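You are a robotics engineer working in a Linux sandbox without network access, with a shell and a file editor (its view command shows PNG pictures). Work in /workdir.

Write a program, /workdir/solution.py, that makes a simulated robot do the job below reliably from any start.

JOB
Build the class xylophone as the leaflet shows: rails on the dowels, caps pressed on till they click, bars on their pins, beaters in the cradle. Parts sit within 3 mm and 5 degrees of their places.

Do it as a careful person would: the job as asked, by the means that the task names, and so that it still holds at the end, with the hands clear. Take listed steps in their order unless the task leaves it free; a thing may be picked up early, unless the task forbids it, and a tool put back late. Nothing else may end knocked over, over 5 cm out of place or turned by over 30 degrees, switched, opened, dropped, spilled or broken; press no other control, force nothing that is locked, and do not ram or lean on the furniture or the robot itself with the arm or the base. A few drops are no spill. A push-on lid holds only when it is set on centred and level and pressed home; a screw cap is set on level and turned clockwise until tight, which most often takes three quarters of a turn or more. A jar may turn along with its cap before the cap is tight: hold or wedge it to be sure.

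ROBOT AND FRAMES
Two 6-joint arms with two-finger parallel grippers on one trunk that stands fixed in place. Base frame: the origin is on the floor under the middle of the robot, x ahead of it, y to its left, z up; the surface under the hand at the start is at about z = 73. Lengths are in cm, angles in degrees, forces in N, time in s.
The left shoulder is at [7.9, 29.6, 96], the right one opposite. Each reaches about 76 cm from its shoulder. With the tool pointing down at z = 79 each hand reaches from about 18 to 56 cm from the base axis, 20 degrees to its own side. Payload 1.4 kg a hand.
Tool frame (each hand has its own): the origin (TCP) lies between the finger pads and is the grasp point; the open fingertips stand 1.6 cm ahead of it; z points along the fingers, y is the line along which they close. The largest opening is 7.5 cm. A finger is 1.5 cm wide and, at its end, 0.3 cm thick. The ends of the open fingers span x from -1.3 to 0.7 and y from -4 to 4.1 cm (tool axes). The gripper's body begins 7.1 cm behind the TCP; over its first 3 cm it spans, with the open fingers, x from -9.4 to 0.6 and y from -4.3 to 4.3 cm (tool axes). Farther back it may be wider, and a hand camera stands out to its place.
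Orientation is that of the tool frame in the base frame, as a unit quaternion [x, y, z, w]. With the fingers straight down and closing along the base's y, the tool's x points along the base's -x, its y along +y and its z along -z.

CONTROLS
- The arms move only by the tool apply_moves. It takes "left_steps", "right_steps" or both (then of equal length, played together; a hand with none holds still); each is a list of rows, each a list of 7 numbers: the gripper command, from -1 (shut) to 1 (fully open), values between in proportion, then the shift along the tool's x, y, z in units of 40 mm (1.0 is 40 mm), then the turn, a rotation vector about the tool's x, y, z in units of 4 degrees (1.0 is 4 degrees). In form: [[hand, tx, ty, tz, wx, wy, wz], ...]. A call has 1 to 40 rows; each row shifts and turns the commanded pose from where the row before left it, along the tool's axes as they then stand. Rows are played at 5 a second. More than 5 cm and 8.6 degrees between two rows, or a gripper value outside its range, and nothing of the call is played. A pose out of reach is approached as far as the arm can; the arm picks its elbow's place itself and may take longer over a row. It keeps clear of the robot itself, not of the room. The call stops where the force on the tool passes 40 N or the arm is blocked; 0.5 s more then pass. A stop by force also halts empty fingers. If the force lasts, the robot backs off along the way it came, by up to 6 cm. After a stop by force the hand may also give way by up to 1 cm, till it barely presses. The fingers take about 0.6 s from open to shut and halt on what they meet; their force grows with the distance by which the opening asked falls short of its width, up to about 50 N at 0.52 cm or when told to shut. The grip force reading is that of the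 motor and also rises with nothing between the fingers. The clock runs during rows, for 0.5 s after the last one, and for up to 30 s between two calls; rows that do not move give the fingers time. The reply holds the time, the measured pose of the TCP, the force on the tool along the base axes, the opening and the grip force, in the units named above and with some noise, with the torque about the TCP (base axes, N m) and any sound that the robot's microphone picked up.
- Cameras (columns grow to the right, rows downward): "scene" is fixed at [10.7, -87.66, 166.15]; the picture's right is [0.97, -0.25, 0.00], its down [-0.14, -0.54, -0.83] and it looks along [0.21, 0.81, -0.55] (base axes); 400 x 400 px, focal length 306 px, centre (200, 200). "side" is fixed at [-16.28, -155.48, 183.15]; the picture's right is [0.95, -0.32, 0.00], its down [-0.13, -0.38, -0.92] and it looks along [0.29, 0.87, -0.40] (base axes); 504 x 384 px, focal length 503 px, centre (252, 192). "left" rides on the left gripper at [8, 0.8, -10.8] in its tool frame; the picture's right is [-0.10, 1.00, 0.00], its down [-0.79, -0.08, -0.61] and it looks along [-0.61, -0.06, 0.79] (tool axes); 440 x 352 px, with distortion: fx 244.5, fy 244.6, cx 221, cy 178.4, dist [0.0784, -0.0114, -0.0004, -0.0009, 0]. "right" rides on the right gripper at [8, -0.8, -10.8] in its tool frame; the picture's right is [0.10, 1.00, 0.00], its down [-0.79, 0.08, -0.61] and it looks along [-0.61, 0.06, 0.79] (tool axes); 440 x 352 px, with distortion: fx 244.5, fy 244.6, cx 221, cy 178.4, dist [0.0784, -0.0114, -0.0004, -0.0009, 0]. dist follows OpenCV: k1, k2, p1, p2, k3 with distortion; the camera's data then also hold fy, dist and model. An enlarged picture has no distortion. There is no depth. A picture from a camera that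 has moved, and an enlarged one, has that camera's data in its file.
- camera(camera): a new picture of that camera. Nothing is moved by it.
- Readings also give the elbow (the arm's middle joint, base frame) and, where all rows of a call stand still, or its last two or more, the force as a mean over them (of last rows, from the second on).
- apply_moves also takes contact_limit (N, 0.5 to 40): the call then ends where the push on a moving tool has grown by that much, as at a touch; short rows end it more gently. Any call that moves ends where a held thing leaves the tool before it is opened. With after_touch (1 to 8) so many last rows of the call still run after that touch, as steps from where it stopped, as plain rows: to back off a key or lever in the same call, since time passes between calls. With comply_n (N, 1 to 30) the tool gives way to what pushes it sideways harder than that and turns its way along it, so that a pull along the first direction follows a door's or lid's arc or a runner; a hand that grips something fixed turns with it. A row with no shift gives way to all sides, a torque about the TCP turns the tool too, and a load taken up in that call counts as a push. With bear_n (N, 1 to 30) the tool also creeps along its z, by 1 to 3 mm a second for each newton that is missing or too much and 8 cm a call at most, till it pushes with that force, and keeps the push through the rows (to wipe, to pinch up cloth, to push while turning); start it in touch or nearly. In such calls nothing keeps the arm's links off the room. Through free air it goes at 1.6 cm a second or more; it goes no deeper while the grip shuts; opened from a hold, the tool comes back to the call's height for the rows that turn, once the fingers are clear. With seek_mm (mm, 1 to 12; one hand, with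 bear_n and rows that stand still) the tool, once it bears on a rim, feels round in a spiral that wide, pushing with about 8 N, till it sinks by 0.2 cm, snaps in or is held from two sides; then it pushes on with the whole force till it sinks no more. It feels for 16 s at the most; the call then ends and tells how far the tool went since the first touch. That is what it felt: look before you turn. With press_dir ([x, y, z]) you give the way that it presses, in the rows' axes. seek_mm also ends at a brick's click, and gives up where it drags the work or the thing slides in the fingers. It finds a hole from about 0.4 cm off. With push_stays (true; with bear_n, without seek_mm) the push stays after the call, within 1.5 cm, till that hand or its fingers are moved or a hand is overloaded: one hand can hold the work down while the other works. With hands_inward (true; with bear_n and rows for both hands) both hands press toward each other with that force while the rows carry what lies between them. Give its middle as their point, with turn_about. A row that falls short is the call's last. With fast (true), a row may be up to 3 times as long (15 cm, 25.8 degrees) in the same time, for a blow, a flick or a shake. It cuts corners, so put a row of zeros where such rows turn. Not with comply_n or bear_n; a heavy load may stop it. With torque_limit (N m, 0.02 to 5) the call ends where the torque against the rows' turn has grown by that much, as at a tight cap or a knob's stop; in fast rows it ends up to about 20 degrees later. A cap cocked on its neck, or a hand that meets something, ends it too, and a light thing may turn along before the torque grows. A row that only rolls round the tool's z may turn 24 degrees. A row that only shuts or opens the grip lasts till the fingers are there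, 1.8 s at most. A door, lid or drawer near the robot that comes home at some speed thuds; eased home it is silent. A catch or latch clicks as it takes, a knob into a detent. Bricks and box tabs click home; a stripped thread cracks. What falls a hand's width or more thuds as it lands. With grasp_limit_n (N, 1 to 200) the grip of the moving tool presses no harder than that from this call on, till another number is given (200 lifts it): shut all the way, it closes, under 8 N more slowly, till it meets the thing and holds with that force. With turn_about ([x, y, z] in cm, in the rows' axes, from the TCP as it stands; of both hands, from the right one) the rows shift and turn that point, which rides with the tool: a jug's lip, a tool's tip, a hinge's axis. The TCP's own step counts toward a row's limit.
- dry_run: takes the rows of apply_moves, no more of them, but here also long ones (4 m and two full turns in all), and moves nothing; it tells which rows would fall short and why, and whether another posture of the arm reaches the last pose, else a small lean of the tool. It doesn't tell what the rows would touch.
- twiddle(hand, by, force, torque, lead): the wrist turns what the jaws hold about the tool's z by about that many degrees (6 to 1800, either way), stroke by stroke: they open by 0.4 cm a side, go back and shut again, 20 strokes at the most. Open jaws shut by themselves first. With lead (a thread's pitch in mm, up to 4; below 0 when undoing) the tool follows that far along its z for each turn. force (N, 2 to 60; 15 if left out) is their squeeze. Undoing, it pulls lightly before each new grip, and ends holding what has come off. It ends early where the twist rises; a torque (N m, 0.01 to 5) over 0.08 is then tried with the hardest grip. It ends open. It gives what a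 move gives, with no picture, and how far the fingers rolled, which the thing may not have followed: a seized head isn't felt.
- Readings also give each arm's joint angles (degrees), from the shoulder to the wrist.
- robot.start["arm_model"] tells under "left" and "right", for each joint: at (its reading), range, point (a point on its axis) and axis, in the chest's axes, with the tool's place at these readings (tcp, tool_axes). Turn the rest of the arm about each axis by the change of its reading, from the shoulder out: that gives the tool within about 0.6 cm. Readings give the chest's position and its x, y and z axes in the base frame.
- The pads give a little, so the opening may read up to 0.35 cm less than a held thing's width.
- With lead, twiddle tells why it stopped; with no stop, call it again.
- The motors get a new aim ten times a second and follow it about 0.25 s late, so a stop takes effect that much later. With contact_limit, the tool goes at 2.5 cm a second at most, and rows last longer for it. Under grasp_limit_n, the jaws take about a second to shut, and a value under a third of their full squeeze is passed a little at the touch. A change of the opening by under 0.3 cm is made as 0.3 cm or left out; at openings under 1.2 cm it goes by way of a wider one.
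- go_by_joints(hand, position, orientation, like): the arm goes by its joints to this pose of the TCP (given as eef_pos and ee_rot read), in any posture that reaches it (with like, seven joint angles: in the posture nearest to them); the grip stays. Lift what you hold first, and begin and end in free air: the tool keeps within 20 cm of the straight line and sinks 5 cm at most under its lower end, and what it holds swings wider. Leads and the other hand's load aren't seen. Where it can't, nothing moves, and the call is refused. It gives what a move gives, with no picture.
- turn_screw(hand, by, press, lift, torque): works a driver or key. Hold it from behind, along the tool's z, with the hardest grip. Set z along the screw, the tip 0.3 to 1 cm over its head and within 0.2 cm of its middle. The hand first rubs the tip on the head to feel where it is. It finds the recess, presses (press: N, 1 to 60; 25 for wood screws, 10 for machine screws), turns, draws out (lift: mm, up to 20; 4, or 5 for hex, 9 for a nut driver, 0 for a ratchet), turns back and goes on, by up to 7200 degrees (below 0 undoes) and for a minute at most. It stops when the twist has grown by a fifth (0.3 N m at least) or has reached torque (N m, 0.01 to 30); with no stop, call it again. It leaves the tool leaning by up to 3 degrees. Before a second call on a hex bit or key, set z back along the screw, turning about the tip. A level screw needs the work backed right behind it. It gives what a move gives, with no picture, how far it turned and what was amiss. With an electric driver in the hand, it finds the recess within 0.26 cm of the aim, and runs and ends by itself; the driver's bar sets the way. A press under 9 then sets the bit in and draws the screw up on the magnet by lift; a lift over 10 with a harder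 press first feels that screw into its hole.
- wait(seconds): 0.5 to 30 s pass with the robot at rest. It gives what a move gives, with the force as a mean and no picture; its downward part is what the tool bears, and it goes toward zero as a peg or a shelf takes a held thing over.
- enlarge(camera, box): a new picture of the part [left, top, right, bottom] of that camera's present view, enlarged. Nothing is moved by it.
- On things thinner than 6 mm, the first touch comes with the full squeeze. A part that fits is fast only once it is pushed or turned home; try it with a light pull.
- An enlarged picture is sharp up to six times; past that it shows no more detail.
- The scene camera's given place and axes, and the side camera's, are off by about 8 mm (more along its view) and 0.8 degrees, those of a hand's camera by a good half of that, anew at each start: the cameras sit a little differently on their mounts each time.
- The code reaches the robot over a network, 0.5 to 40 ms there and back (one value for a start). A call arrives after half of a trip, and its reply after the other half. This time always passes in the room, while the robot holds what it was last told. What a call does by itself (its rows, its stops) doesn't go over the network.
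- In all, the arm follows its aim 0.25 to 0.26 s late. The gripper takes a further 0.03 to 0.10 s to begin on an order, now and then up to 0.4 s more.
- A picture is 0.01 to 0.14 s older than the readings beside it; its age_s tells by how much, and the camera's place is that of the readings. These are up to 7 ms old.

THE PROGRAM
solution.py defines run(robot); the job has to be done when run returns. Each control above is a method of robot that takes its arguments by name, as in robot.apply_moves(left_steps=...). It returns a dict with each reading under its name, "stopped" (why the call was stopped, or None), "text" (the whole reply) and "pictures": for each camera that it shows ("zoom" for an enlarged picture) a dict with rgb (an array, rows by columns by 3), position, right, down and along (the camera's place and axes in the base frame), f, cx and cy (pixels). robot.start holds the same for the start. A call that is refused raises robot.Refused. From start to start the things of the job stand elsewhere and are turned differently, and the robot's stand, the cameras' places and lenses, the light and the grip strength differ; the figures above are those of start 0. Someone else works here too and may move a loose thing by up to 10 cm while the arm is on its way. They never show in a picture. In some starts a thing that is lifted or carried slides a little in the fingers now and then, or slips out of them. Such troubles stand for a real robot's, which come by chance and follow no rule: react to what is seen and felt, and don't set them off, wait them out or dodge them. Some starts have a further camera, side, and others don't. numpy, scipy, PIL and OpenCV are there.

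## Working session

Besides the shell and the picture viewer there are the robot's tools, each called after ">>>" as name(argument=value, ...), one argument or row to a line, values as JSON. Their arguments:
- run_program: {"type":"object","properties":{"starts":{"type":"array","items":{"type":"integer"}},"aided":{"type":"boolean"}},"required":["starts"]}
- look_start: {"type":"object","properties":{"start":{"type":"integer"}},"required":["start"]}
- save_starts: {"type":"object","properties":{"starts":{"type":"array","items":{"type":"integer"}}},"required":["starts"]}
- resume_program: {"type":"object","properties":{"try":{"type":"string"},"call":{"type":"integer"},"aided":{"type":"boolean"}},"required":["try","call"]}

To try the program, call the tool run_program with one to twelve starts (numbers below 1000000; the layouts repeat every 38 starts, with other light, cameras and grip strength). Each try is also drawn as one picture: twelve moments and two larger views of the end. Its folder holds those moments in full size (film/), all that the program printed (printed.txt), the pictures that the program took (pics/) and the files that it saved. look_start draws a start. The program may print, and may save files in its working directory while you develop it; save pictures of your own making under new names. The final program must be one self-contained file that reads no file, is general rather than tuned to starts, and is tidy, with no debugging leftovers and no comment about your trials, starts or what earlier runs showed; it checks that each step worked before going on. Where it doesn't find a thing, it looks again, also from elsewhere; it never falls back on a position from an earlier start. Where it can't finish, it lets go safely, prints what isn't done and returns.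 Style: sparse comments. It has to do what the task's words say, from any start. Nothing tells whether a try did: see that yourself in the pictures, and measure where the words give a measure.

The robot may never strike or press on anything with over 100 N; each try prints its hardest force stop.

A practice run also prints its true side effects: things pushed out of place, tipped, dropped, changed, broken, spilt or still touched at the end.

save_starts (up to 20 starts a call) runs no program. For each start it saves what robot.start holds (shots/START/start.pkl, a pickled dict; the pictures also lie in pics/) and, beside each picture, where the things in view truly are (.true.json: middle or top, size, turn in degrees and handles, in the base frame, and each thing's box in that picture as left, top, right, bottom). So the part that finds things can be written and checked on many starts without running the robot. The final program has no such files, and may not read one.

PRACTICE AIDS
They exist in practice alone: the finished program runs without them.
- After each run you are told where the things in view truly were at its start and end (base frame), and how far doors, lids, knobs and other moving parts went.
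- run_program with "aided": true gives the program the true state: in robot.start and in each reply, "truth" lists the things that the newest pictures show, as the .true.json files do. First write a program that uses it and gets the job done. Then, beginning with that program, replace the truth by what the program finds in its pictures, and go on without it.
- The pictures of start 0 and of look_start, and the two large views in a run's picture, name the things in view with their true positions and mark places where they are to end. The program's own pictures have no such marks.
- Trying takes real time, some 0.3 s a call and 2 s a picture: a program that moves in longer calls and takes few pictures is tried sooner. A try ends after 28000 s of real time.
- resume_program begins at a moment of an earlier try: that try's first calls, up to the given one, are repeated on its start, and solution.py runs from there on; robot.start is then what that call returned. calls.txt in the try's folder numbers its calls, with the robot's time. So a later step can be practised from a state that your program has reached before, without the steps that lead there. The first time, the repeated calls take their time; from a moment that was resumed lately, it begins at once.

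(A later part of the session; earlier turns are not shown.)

View /workdir/tmp/a.png

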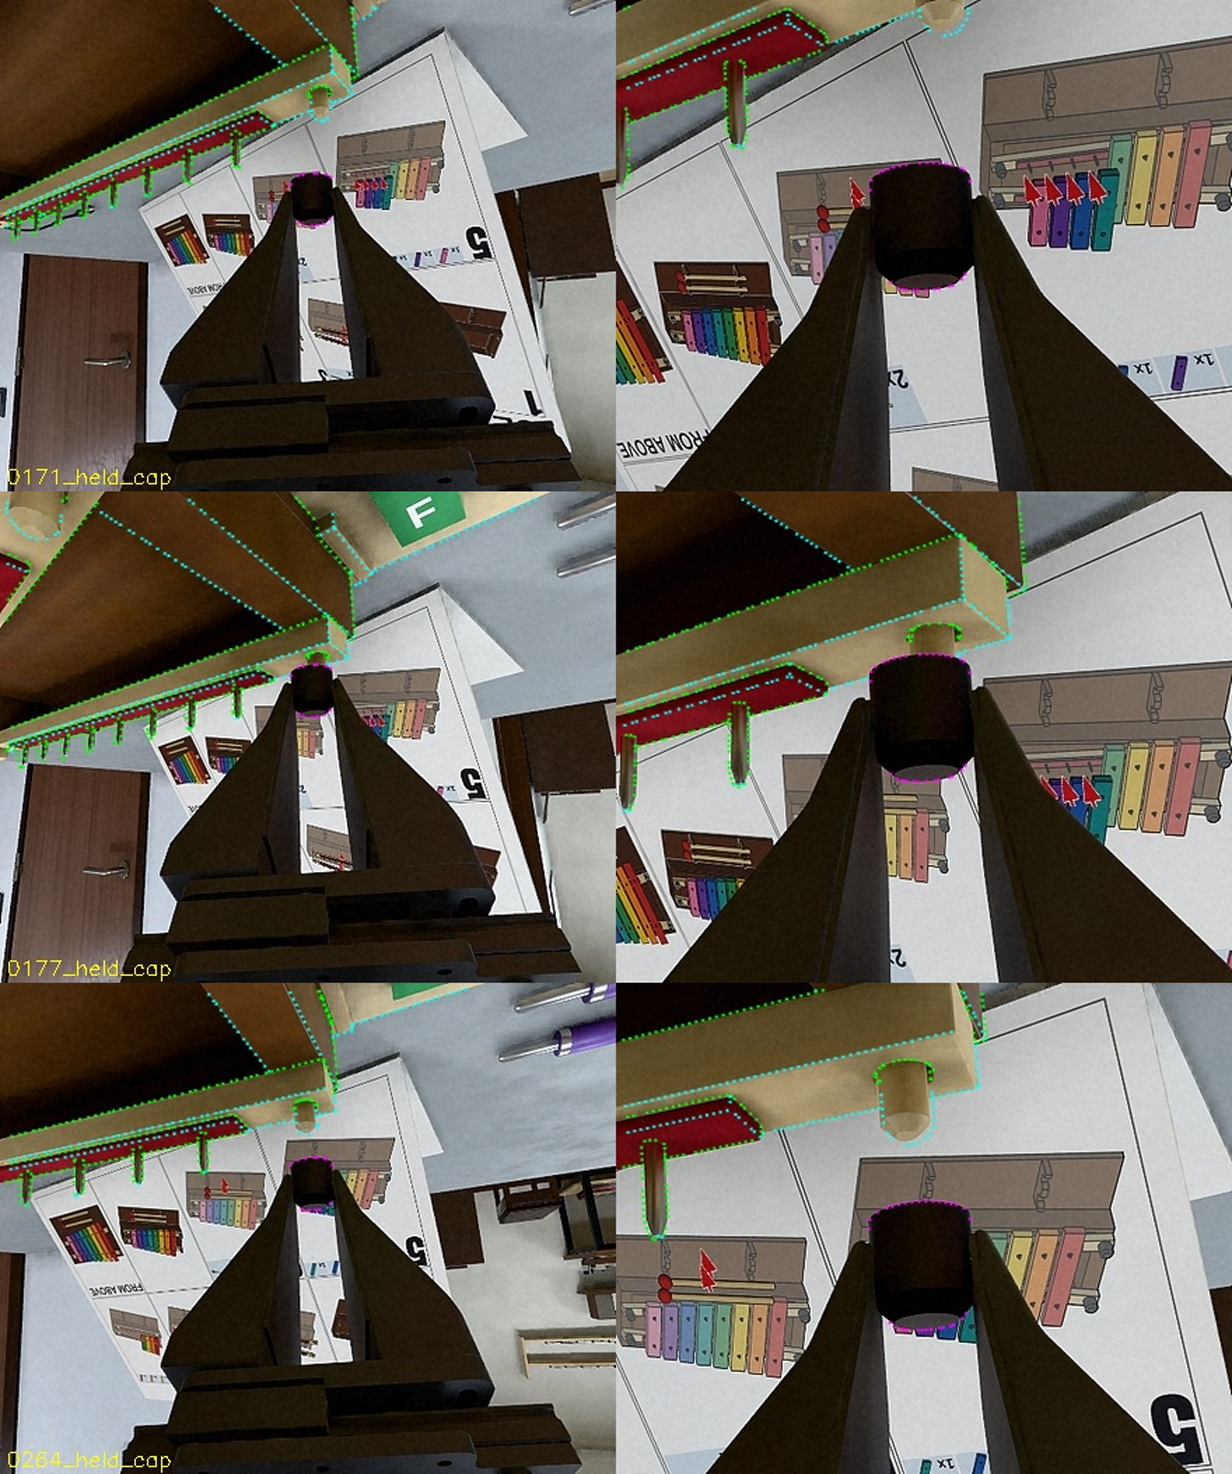

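```bash
cd /workdir && wc -l src/*.py && cat src/h_job.py
```

```text
  153 src/a_kin.py
  146 src/b_model.py
  286 src/c_vision.py
  253 src/d_arm.py
  295 src/e_kit.py
  166 src/f_plan.py
  287 src/g_eyes.py
  313 src/h_job.py
 1899 total


# ---------------------------------------------------------------- the job

class Job:
    def __init__(self, robot):
        self.kit = Kit()
        self.eyes = Eyes(self.kit)
        self.arms = [Arm(robot, "left"), Arm(robot, "right")]
        self.shunned = []

    def home(self, arm):
        return tool((26, 47 * arm.side, 95), 40 * DEG * arm.side, 10 * DEG)

    def park(self, arm):
        if np.linalg.norm(arm.T[:3, 3] - self.home(arm)[:3, 3]) > 8:
            arm.run(route(self.kit, arm, self.home(arm)))

    def find_bearings(self, arm):
        """Finds how the arm's camera sits, and then where the box is."""
        found, others = [], [tool((x, y * arm.side, 95), 0, 5 * DEG) for x, y in ((30, 35), (30, 25), (38, 42))]
        for T in [self.home(arm)] + others:
            arm.swing(T)
            found.append(self.eyes.find_camera(arm))
            if found[-1][0] > 0.8:
                break
        arm.eye = max(found, key=lambda f: f[0])[1]
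        for x, y in ((30, 8), (34, 20), (34, -4), (40, 10), (30, 32)):
            arm.swing(tool((x, y * arm.side, 97), 0, 5 * DEG))
            if self.eyes.find_box(arm):
                return
        raise Trouble("the box isn't seen")

    def travel(self, arm, goal, opening=0):
        self.park(self.arms[arm is self.arms[0]])
        if 0 < opening < arm.opening:
            arm.fingers(opening)
        arm.run(route(self.kit, arm, goal))
        if opening > arm.opening:
            arm.fingers(opening)
        arm.anchor()

    def camera_over(self, point, height):
        """Brings a camera over the point; returns its arm, or None if it doesn't get there."""
        arm = self.arms[int(point[1] < self.kit.T[1, 3])]
        goal = view(arm, point, height)
        if goal is not None:
            with contextlib.suppress(Trouble):
                self.travel(arm, goal, 7.5)
                return arm
        return None

    def look_at(self, point, height=19, least=0.78):
        arm = self.camera_over(point, height)
        if arm:
            self.eyes.scan(arm, self.eyes.look(arm), least)

    def look_for(self, part, height, aside=0, around=True):
        arm = self.camera_over(apply(part.T, part.mark) + aside, height)
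        return arm is not None and self.eyes.see_lying(arm, part, around)

    def read_letters(self, part):
        """Looks at a bar that stands on its edge from both sides, to tell its top from its underside."""
        for side in (1, -1):
            if part.kind in BARS and part.T is not None and abs(part.T[2, 1]) > 0.7:
                self.look_for(part, 14, side * 11 * unit(part.T[:3, 2] * (1, 1, 0)))

    def survey(self):
        for arm in self.arms:
            arm.swing(self.home(arm))
        for arm in self.arms:
            self.find_bearings(arm)
            for x, y in ((-16, 8), (-15, 30), (9, 35)):
                self.look_at(apply(self.kit.T, (x, y * arm.side, 0)))
            self.park(arm)

    def search(self, parts):
        """Looks all over till these parts are found: first where one was last, and in the end from closer by."""
        grid = [(19, 32), (5, 48), (-17, 46), (-22, 26), (-23, 6), (-6, 8), (6, 8), (-4, 28)]
        points = [apply(self.kit.T, (x, y * side, 0)) for x, y in grid for side in (-1, 1)]
        last = [np.r_[p.last[:2], self.kit.T[2, 3]] for p in parts if p.T is None and p.last is not None][:1]
        if last:
            points = last + sorted(points, key=lambda point: np.linalg.norm(point - last[0]))
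        for height, least in ((19, 0.72), (13, 0.6)):
            for point in points:
                if any(p.T is None for p in parts):
                    self.look_at(point, height, least)
            for part in parts:
                if part.T is None and part.hint[1] is not None:
                    part.T = part.hint[1]
                    if not self.look_for(part, 17):
                        self.eyes.disprove(part)
        for part in parts:
            part.last = None

    def find_again(self, arm, part, around=True):
        """Looks at the part that the arm has come for; it may have been moved meanwhile."""
        before = part.T
        if not self.eyes.see_lying(arm, part, around) and around:
            self.eyes.disprove(part)
            raise Trouble(f"the {part.name} isn't where it was")
        if np.linalg.norm(diff(part.T, before) * (1, 1, 1, 10, 10, 10)) > 1.2:
            raise Trouble(f"the {part.name} has moved")

    def pick(self, part, arm, grip):
        mark, approach = apply(part.T, part.mark), grip.pose @ pose(Y * (grip.spares[0] - grip.spares[1]) / 2)
        hover = shifted(part.T @ approach, Z * HOVER)
        outlook = view(arm, mark, 15) if hidden(arm, hover, mark) else None
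        self.travel(arm, hover if outlook is None else outlook, grip.width + grip.spares.sum())
        self.shunned.append((part, arm, grip.pose))
        self.find_again(arm, part)
        if outlook is not None:
            self.travel(arm, shifted(part.T @ approach, Z * HOVER))
            self.eyes.look(arm)
        for _ in range(3):
            goal = part.T @ approach
            up = unit(Z - goal[:3, 1] * goal[2, 1])
            arm.line(shifted(goal, up * 1.8), 0.7)
            if not arm.lower(goal, up=up):
                raise Trouble(f"the fingers don't get down around the {part.name}")
            self.find_again(arm, part, around=False)
            if np.linalg.norm(apply(arm.T, Z * PAD) - apply(part.T @ approach, Z * PAD)) < 0.45:
                break
        held = inv(part.T) @ arm.T
        held = held @ pose(Y * apply(inv(held) @ grip.pose, Z * PAD)[1])
        arm.fingers(0)
        if not (grip.width - 0.45 if grip.square else 0.6) < arm.gap < grip.width + 0.2:
            part.lose()
            raise Trouble(f"the fingers didn't close on the {part.name}")
        arm.holds, arm.grip, arm.width = part, held, arm.gap
        arm.rise(2.5)

    def offset(self, arm, target):
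        return arm.holds.misses(arm.T @ inv(arm.grip), target)

    def check_hold(self, arm, target):
        """A cap doesn't show against the box, nor a beater against the board; there the fingers' gap has to do."""
        faint = arm.holds.kind in ("cap", "beater")
        if not (abs(arm.gap - arm.width) < 0.3 and (self.eyes.see_held(arm, target) or faint)):
            raise Trouble(f"the {arm.holds.name} isn't seen between the fingers")
        if arm.slack(target @ arm.grip) < 0:
            raise Trouble(f"the {arm.holds.name} has slid in the fingers")

    def sink(self, arm, target, guide):
        """Lets the held part down onto its pins or dowels and leans on it lightly; tells whether it slid over them."""
        def height():
            return self.offset(arm, target)[:, 2].mean()

        arm.lower(shifted(target @ arm.grip, Z * (guide - 0.5)), free=False)
        for force in (3, 6):
            if height() > guide - 0.4:
                arm.bear(-Z * force)
        return height() < guide - 0.4

    def lower_onto(self, arm, target):
        """Brings the held part down over its pins or dowels, as far as it goes freely."""
        guide = arm.holds.guide
        self.check_hold(arm, target)
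        if np.abs(self.offset(arm, shifted(target, Z * (guide + 2)))).max() > 0.8:
            arm.line(shifted(target @ arm.grip, Z * (guide + 2)), 0.7)
        for aside in [(0, 0, 0)] * 3 + [rot(Z * a * DEG) @ X * 0.15 for a in (0, 180, 90, 270)]:
            aim = shifted(target, aside)
            arm.lower(shifted(aim @ arm.grip, Z * (guide + 0.6)))
            self.check_hold(arm, target)
            if self.sink(arm, aim, guide):
                arm.lower(target @ arm.grip, free=False)
                self.check_hold(arm, target)
                miss = np.abs(self.offset(arm, target))
                if miss[:, :2].max() < 0.45 and miss[:, 2].max() < 0.8:
                    return
            arm.rise(guide + 1.5 - self.offset(arm, target)[:, 2].min())
        raise Trouble(f"the {arm.holds.name} doesn't go on")

    def press(self, arm):
        """Presses down harder and harder till it clicks, or the hand begins to tip.

        Far out, a firm push soon ends as blocked; the next one then starts afresh.
        """
        start = arm.T
        for force in (10, 16, 21, 25, 29, 33, 37, 41):
            if arm.clicked or np.linalg.norm(diff(arm.T, start)[3:]) > 5 * DEG:
                break
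            try:
                arm.bear(-Z * force)
            except Trouble as stop:
                if "blocked" not in str(stop):
                    break
        arm.bear(-Z * 0)

    def let_go(self, arm):
        """Opens and rises; a hand that leans sideways first draws its lower finger out from under the part."""
        arm.holds = None
        arm.fingers(arm.gap + 0.5)
        if abs(arm.T[2, 1]) > 0.3:
            arm.line(arm.T @ pose(-Z * 2.5), 0.7)
        arm.rise(HOVER)

    def put_on(self, arm, target):
        part, arm.clicked = arm.holds, False
        self.travel(arm, shifted(target @ arm.grip, Z * (part.guide + 2)))
        self.lower_onto(arm, target)
        if part.kind == "cap":
            self.press(arm)
        part.T = target = part.unrolled(target)
        self.let_go(arm)
        if part.kind == "cap":
            fitted = arm.clicked
        else:
            relief = Relief(self.kit.obstacles())
            arm.fingers(next((w for w in (6, 4.5, 3) if relief.gaps(arm.T, hand_cloud(w), 0.5) > 0.5), arm.opening))
            fitted = self.eyes.see_lying(arm, part) and part.seated(target)
        if not fitted:
            raise Trouble(f"the {part.name} isn't seated")
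        part.T, part.fitted = target, True

    def set_down(self, arm, spot):
        part = arm.holds
        self.travel(arm, shifted(spot @ arm.grip, Z * HOVER))
        seen = self.eyes.see_held(arm, spot)
        arm.line(shifted(spot @ arm.grip, Z * 1.2), 0.7)
        arm.lower(shifted(spot @ arm.grip, -Z * 0.1), free=False)
        part.T = spot
        if not (seen and part.upright(spot)):
            part.lose()
            part.hint = 0.65, part.settled(spot)
        self.let_go(arm)

    def recover(self, arm):
        """Gets the hand empty and clear again after a step that went wrong."""
        for _ in range(3):
            with contextlib.suppress(Trouble):
                if arm.holds:
                    arm.fingers(0)
                    if arm.gap < 0.5:
                        arm.holds.lose(arm.T[:3, 3])
                        arm.holds = None
                if arm.holds:
                    self.set_down(arm, nearest_spot(self.kit, arm))
                elif arm.T[2, 3] < self.kit.T[2, 3] + 11:
                    arm.fingers(max(arm.opening, arm.gap + 0.5))
                    arm.rise(HOVER)
                return
        raise Trouble(f"the {arm.hand} arm doesn't get clear")

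    def choose(self, kind, targets):
        """The part of this kind that is easiest to bring to the targets, and its next move."""
        parts = [p for p in self.kit.parts if p.kind == kind and not p.fitted]
        for leeway in (2, 1, 0):
            self.kit.leeway = leeway
            self.search(parts + [p for p in self.kit.parts if p.last is not None])
            self.read_letters(parts[0])
            known = [p for p in parts if p.T is not None]
            if not known:
                raise Trouble(f"the {parts[0].name} isn't found")
            there = [p for p in known if (np.abs(apply(inv(self.kit.T), p.T[:3, 3])[:2]) < (11, 17)).all()]
            moves = [(p, plan(self.kit, self.arms, p, targets, [s[1:] for s in self.shunned if s[0] is p]))
                     for p in there or known]
            if any(move for _, move in moves):
                return min((m for m in moves if m[1]), key=lambda m: m[1].cost)
            for part in there or known:
                if not self.look_for(part, 15):
                    self.eyes.disprove(part)
        raise Trouble(f"the {parts[0].name} can't be taken where it lies")

    def fit(self, kind, place):
        targets = self.kit.T @ place @ Part(kind).turns
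        self.shunned = []
        for _ in range(16):
            part, move = self.choose(kind, targets)
            try:
                self.pick(part, move.arm, move.grip)
                if any(np.allclose(move.target, T) for T in targets):
                    self.put_on(move.arm, move.target)
                    return part
                self.set_down(move.arm, move.target)
            except Trouble:
                self.recover(move.arm)
        raise Trouble(f"the {part.name} doesn't get to its place")

    def stays(self, part):
        """Looks at a fitted part once more; if two views both have it off its place, it counts as loose again."""
        target = part.T
        for height in (15, 18):
            part.T = target
            if self.look_for(part, height, around=False) and part.seated(target, 0.9):
                part.T = target
                return True
        part.fitted = False
        return False

    def build(self):
        self.survey()
        self.search(self.kit.parts)
        for part, place in [(self.fit(kind, place), place) for kind, place in self.kit.steps()]:
            if not (part.firm or self.stays(part)):
                self.fit(part.kind, place)

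    def finish(self):
        for arm in self.arms:
            with contextlib.suppress(Trouble):
                if self.kit.T is not None:
                    self.recover(arm)
                    self.park(arm)


def run(robot):
    job = Job(robot)
    try:
        job.build()
    except Exception as trouble:
        left = ", ".join(part.name for part in job.kit.parts if not part.fitted)
        print(f"Not finished: {trouble}. Still to be fitted: {left}.")
    job.finish()
```

```bash
cd /workdir && cat src/d_arm.py
```

```text
# ---------------------------------------------------------------- an arm

class Trouble(Exception):
    """A step didn't go as planned."""


class Calibration:
    """What separates an arm's readings from its true pose, learnt from its pictures by a Kalman filter."""

    OFFSET, SAG, BASE, HAND, LOCAL, PLAY = slice(0, 6), slice(6, 10), slice(10, 16), slice(16, 22), slice(22, 28), 28
    BACKLASH, CENTRE, ROUGHNESS = 0.18 * DEG, pose((40, 0, 78)), spread(0.05, 0.12)
    PRIOR = block_diag(spread(2.5 * DEG, 2.5), np.diag(np.array([0.1, 0.15, 0.3, 0.3]) * DEG) ** 2,
                       spread((3, 3, 0.8), (1, 1, 3)), spread(0.12, 0.5))

    def __init__(self, side):
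        self.side, self.x = side, np.zeros(29)
        self.x[self.SAG] = np.array([0.03, 0.08, 0.33, 0.2]) * DEG
        self.P = block_diag(self.PRIOR, self.ROUGHNESS, self.BACKLASH ** 2)

    def base(self, x):
        return nudged(self.CENTRE, x[self.BASE]) @ inv(self.CENTRE)

    def tool(self, q, x=None):
        x = self.x if x is None else x
        link = q + x[self.OFFSET]
        link[1:5] += x[self.SAG] * gravity(link)
        link[0] += x[self.PLAY]
        return nudged(self.base(x) @ fk(self.side, link) @ nudged(np.eye(4), x[self.HAND]), x[self.LOCAL])

    def joints(self, T):
        """The readings at which the tool is truly at T (or a stack of poses), the swing's play left out."""
        x, T = self.x, T.copy()
        T[..., :3, 3] -= x[self.LOCAL][:3]
        T[..., :3, :3] = rot(-x[self.LOCAL][3:]) @ T[..., :3, :3]
        link = ik(self.side, inv(self.base(x)) @ T @ inv(nudged(np.eye(4), x[self.HAND])))
        link[..., 1:5] -= x[self.SAG] * gravity(link)
        return link - x[self.OFFSET]

    def slope(self, q):
        T = self.tool(q)
        return np.array([diff(self.tool(q, self.x + d), T) for d in 1e-4 * np.eye(29)]).T / 1e-4

    def doubt(self, q):
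        H = self.slope(q)
        return H @ self.P @ H.T

    def follow(self, before, after):
        """A move takes up the swing's play, and leaves behind what was learnt about that one spot."""
        step, keep, fresh = after - before, np.ones(29), np.zeros((29, 29))
        way = np.linalg.norm(step)
        keep[self.LOCAL] = near = np.exp(-way / 0.3)
        fresh[self.LOCAL, self.LOCAL] = (1 - near ** 2) * self.ROUGHNESS
        keep[self.PLAY] = loose = np.exp(-way / 0.05 - abs(step[0]) / self.BACKLASH)
        fresh[self.PLAY, self.PLAY] = (1 - loose ** 2) * (0.5 * self.BACKLASH) ** 2
        self.x[self.LOCAL] *= near
        self.x[self.PLAY] = np.clip(self.x[self.PLAY] - step[0], -self.BACKLASH, self.BACKLASH)
        self.P = self.P * np.outer(keep, keep) + fresh

    def surprise(self, q, T, info):
        d = diff(T, self.tool(q))
        return d @ np.linalg.solve(np.eye(6) + info @ (self.doubt(q) + spread(0.08, 0.2)), info @ d)

    def learn(self, q, T, info):
        """Takes in that the tool was seen at T; a surprise is put down to this spot, or to a mistaken earlier look."""
        info = np.linalg.solve(np.eye(6) + info @ spread(0.02, 0.05), info)
        if self.surprise(q, T, info) > 20:
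            d = diff(T, self.tool(q))
            self.P += block_diag(0.02 * (d[:3] @ d[:3]) * self.PRIOR, np.outer(d, d) + spread(0.1, 0.25), 0)
        start = self.x.copy()
        for _ in range(2):
            H = self.slope(q)
            gain = self.P @ H.T @ np.linalg.solve(np.eye(6) + info @ H @ self.P @ H.T, info)
            self.x = start + gain @ (diff(T, self.tool(q)) + H @ (self.x - start))
        self.P = self.P - gain @ H @ self.P
        self.P = (self.P + self.P.T) / 2


class Arm:
    """Moves one tool to true poses, against the sag, friction and play of its joints."""

    STIFFNESS = np.array([8000, 8000, 8000, 2000, 2000, 2000])
    JERK = np.array([0.1, 0.25, 0.2, 0.25, 0.1, 0.1]) * DEG
    LAGS = np.array([[-0.3, -0.62, -0.7, -0.35, -0.3, -0.3], [0.3, 0.7, 0.35, 0.5, 0.3, 0.3]]) * DEG
    SUBSETS = np.array(list(itertools.product((0, 1), repeat=6)))

    def __init__(self, robot, hand):
        self.robot, self.hand, self.side = robot, hand, 1 if hand == "left" else -1
        self.cal, self.q, self.clicked = Calibration(self.side), None, False
        self.holds, self.grip, self.width = None, None, 0
        self.note(robot.start)
        self.aim, self.opening, self.sense = self.q.copy(), self.gap, np.ones(6)
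        self.lags = self.LAGS.copy()
        self.lens = robot.start["pictures"][hand]
        self.mount = self.eye = inv(fk(self.side, self.q)) @ Picture(self.lens).read
        self.anchor()

    @property
    def T(self):
        return self.cal.tool(self.q)

    def track(self, q, read):
        """Refines joint angles by the tool's pose; both are read coarsely rounded."""
        weight = 1 / np.array([0.008] * 3 + [0.04 * DEG] * 3)
        J = weight[:, None] * jacobian(self.side, q)
        q = q + np.linalg.solve(J.T @ J + np.eye(6) / (0.04 * DEG) ** 2, J.T @ (weight * diff(read, fk(self.side, q))))
        if self.q is not None:
            self.cal.follow(self.q, q)
        self.q = q

    def note(self, reply):
        own = {key.split("_", 1)[1]: value for key, value in reply.items() if key.startswith(self.hand + "_")}
        self.angles = list(own["joint angles"])
        q = (np.delete(self.angles, 2) - (0, 0, 90, 0, 90, 0)) * np.where((0, 1, 1, 1, 0, 0), 1, -self.side) * DEG
        self.track(q, pose(own["eef_pos"], Rotation.from_quat(own["ee_rot"]).as_matrix()))
        self.gap = own["finger_gap"]
        self.clicked |= any(sound in reply.get("heard", "") for sound in ("snap", "click"))

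    def slack(self, T):
        return slack(self.side, self.cal.joints(T))

    def photo(self, point=None, zoom=1.0):
        """A picture from the hand's camera, enlarged about a point."""
        size = np.array(self.lens["rgb"].shape[1::-1], float)
        middle = half = size / 2
        if point is not None:
            half, seen = half / zoom, apply(inv(self.T @ self.eye), point)
            middle = self.lens["f"] * seen[:2] / max(seen[2], 1) + (self.lens["cx"], self.lens["cy"])
            middle = np.clip(middle, half, size - half)
        box = np.r_[middle - half, middle + half].tolist()
        pic = Picture(self.robot.enlarge(camera=self.hand, box=box)["pictures"]["zoom"])
        self.track(self.q, pic.read @ inv(self.mount))
        return pic

    def play(self, aims, rest=0):
        """Sends joint aims as rows."""
        aims = list(aims) + [aims[-1]] * rest
        hand = float(np.clip(self.opening / 3.75 - 1, -1, 1))
        while aims:
            rows = []
            while aims and len(rows) < 40:
                D = inv(fk(self.side, self.aim)) @ fk(self.side, aims[0])
                parts = int(max(np.linalg.norm(D[:3, 3]) / 4.5, np.linalg.norm(rotvec(D)) / (8 * DEG))) + 1
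                aim = aims.pop(0) if parts == 1 else self.aim + (aims[0] - self.aim) / parts
                D, self.aim = inv(fk(self.side, self.aim)) @ fk(self.side, aim), aim
                rows.append([hand, *(D[:3, 3] / 4).tolist(), *(rotvec(D) / DEG / 4).tolist()])
            reply = self.robot.apply_moves(**{self.hand + "_steps": rows})
            self.note(reply)
            short = [key for key in reply if "out of reach" in key]
            if reply["stopped"] or short:
                self.aim = self.q.copy()
                if "commanded pose is now the measured one" not in reply["text"]:
                    self.anchor()
                raise Trouble(reply["stopped"] or f"the {self.hand} hand fell short at {reply[short[0]]}")

    def anchor(self):
        """Rows only add to the robot's command, so this sets it outright to the present aim."""
        T = fk(self.side, self.aim)
        try:
            self.note(self.robot.go_by_joints(hand=self.hand, position=T[:3, 3].tolist(), like=self.angles,
                                              orientation=Rotation.from_matrix(T[:3, :3]).as_quat().tolist()))
        except self.robot.Refused:
            pass

    def swing(self, goal):
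        """Goes by the joints, high over everything."""
        self.aim = self.cal.joints(goal)
        self.anchor()
        self.settle()

    def settle(self):
        for _ in range(6):
            before = self.q
            self.note(self.robot.wait(seconds=0.5))
            if np.abs(self.q - before).max() < 0.1 * DEG:
                return

    def fingers(self, opening):
        if 0.03 < abs(opening - self.opening) < 0.35:
            self.fingers(opening + 0.7)
        self.opening = opening
        self.play([self.aim], 1)

    def lag(self, sense):
        return np.where(sense > 0, self.lags[1], self.lags[0])

    def run(self, path):
        """Follows true poses, one a row, with each joint's aim ahead by its friction."""
        aims, last = [], self.q
        for q in self.cal.joints(np.array(path)):
            self.sense = np.where(np.abs(q - last) > 0.05 * DEG, np.sign(q - last), self.sense)
            last = q
            aims.append(q + self.lag(self.sense) + np.eye(6)[0] * self.sense[0] * self.cal.BACKLASH)
        self.play(aims, 1)

    def line(self, goal, pace=1.5):
        self.run(straight(self.T, goal, pace) or [goal])

    def ascent(self, T, height, pace=1.5):
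        """Poses from T up to that height: straight up as far as the arm reaches, and on from there by the shoulder."""
        path = [T] + straight(T, shifted(T, Z * max(height - T[2, 3], 0)), pace)
        q = self.cal.joints(np.array(path))
        good = 1 + np.cumprod(slack(self.side, q[1:]) > min(slack(self.side, q[0]), 1 * DEG)).sum()
        radius = np.hypot(T[0, 3] - 6, T[1, 3] - 30 * self.side)
        for k in range(good, len(path)):
            turn = (path[k][2, 3] - path[good - 1][2, 3]) / radius
            wrist = np.clip(Q_HIGH[3] - 2 * DEG - q[good - 1, 3], 0, turn)
            path[k] = self.cal.tool(q[good - 1] + (0, -turn, 0, wrist, 0, 0))
        return path

    def rise(self, by):
        self.run(self.ascent(self.T, self.T[2, 3] + max(by, 0.1), 0.7)[1:])

    def step(self, goal, free=True):
        """One short move. Joints that would have to start by a hair jump instead, so others stand in for them."""
        weight = 1 / np.array([0.03, 0.03, 0.15, 0.35 * DEG, 0.35 * DEG, 0.15 * DEG])
        J, d = weight[:, None] * jacobian(self.side, self.q), weight * diff(goal, self.T)
        some = J * self.SUBSETS[:, None]
        damped = some.transpose(0, 2, 1) @ some + np.eye(6) / (3 * DEG) ** 2
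        moves = np.linalg.solve(damped, (d @ some)[..., None])[..., 0]
        smooth = moves * self.sense > 0.2 * DEG
        noise = np.where(smooth, 0.07 * DEG, self.JERK) * np.linalg.norm(J, axis=0) * self.SUBSETS
        idle = (moves @ J[2] - d[2] / 2) * d[2] < -0.1
        best = np.argmin(((moves @ J.T - d) ** 2 + noise ** 2).sum(1) + 1000 * idle)
        move, active, before = moves[best], self.SUBSETS[best] > 0, self.q
        self.sense = np.where(active, np.sign(move), self.sense)
        move[0] += active[0] * (self.sense[0] * self.cal.BACKLASH + self.cal.x[self.cal.PLAY])
        resting = self.lags.mean(0) + 0.3 * (self.lag(self.sense) - self.lags.mean(0))
        self.play([before + move + np.where(active, self.lag(self.sense), resting)])
        miss = before + move - self.q
        if free:
            for j in np.flatnonzero(active):
                self.lags[int(self.sense[j] > 0), j] += 0.4 * np.clip(miss[j], -0.3 * DEG, 0.3 * DEG)
            self.lags = self.lags.clip(self.LAGS - 0.4 * DEG, self.LAGS + 0.4 * DEG)

    def lower(self, goal, pace=0.4, free=True, up=Z):
        """Goes down to goal in short steps, from the side of up; tells whether nothing was in the way."""
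        stuck = 0
        for _ in range(25):
            height = self.T[2, 3] - goal[2, 3]
            ahead = height / max(round(height / pace), 1) + 0.2 * stuck * free
            self.step(shifted(goal, up / up[2] * (height - ahead)), free)
            left = self.T[2, 3] - goal[2, 3]
            stuck = stuck + 1 if height - left < 0.08 else 0
            if left < 0.15 or stuck > 1 + free:
                return left < 0.3
        return False

    def bear(self, force):
        """Aims so far beyond where the tool is that the joints' springs give this force."""
        aim = self.q + self.lags.mean(0) + force @ jacobian(self.side, self.q)[:3] / self.STIFFNESS
        self.play([self.aim + (aim - self.aim) * (i + 1) / 3 for i in range(3)], 2)
```

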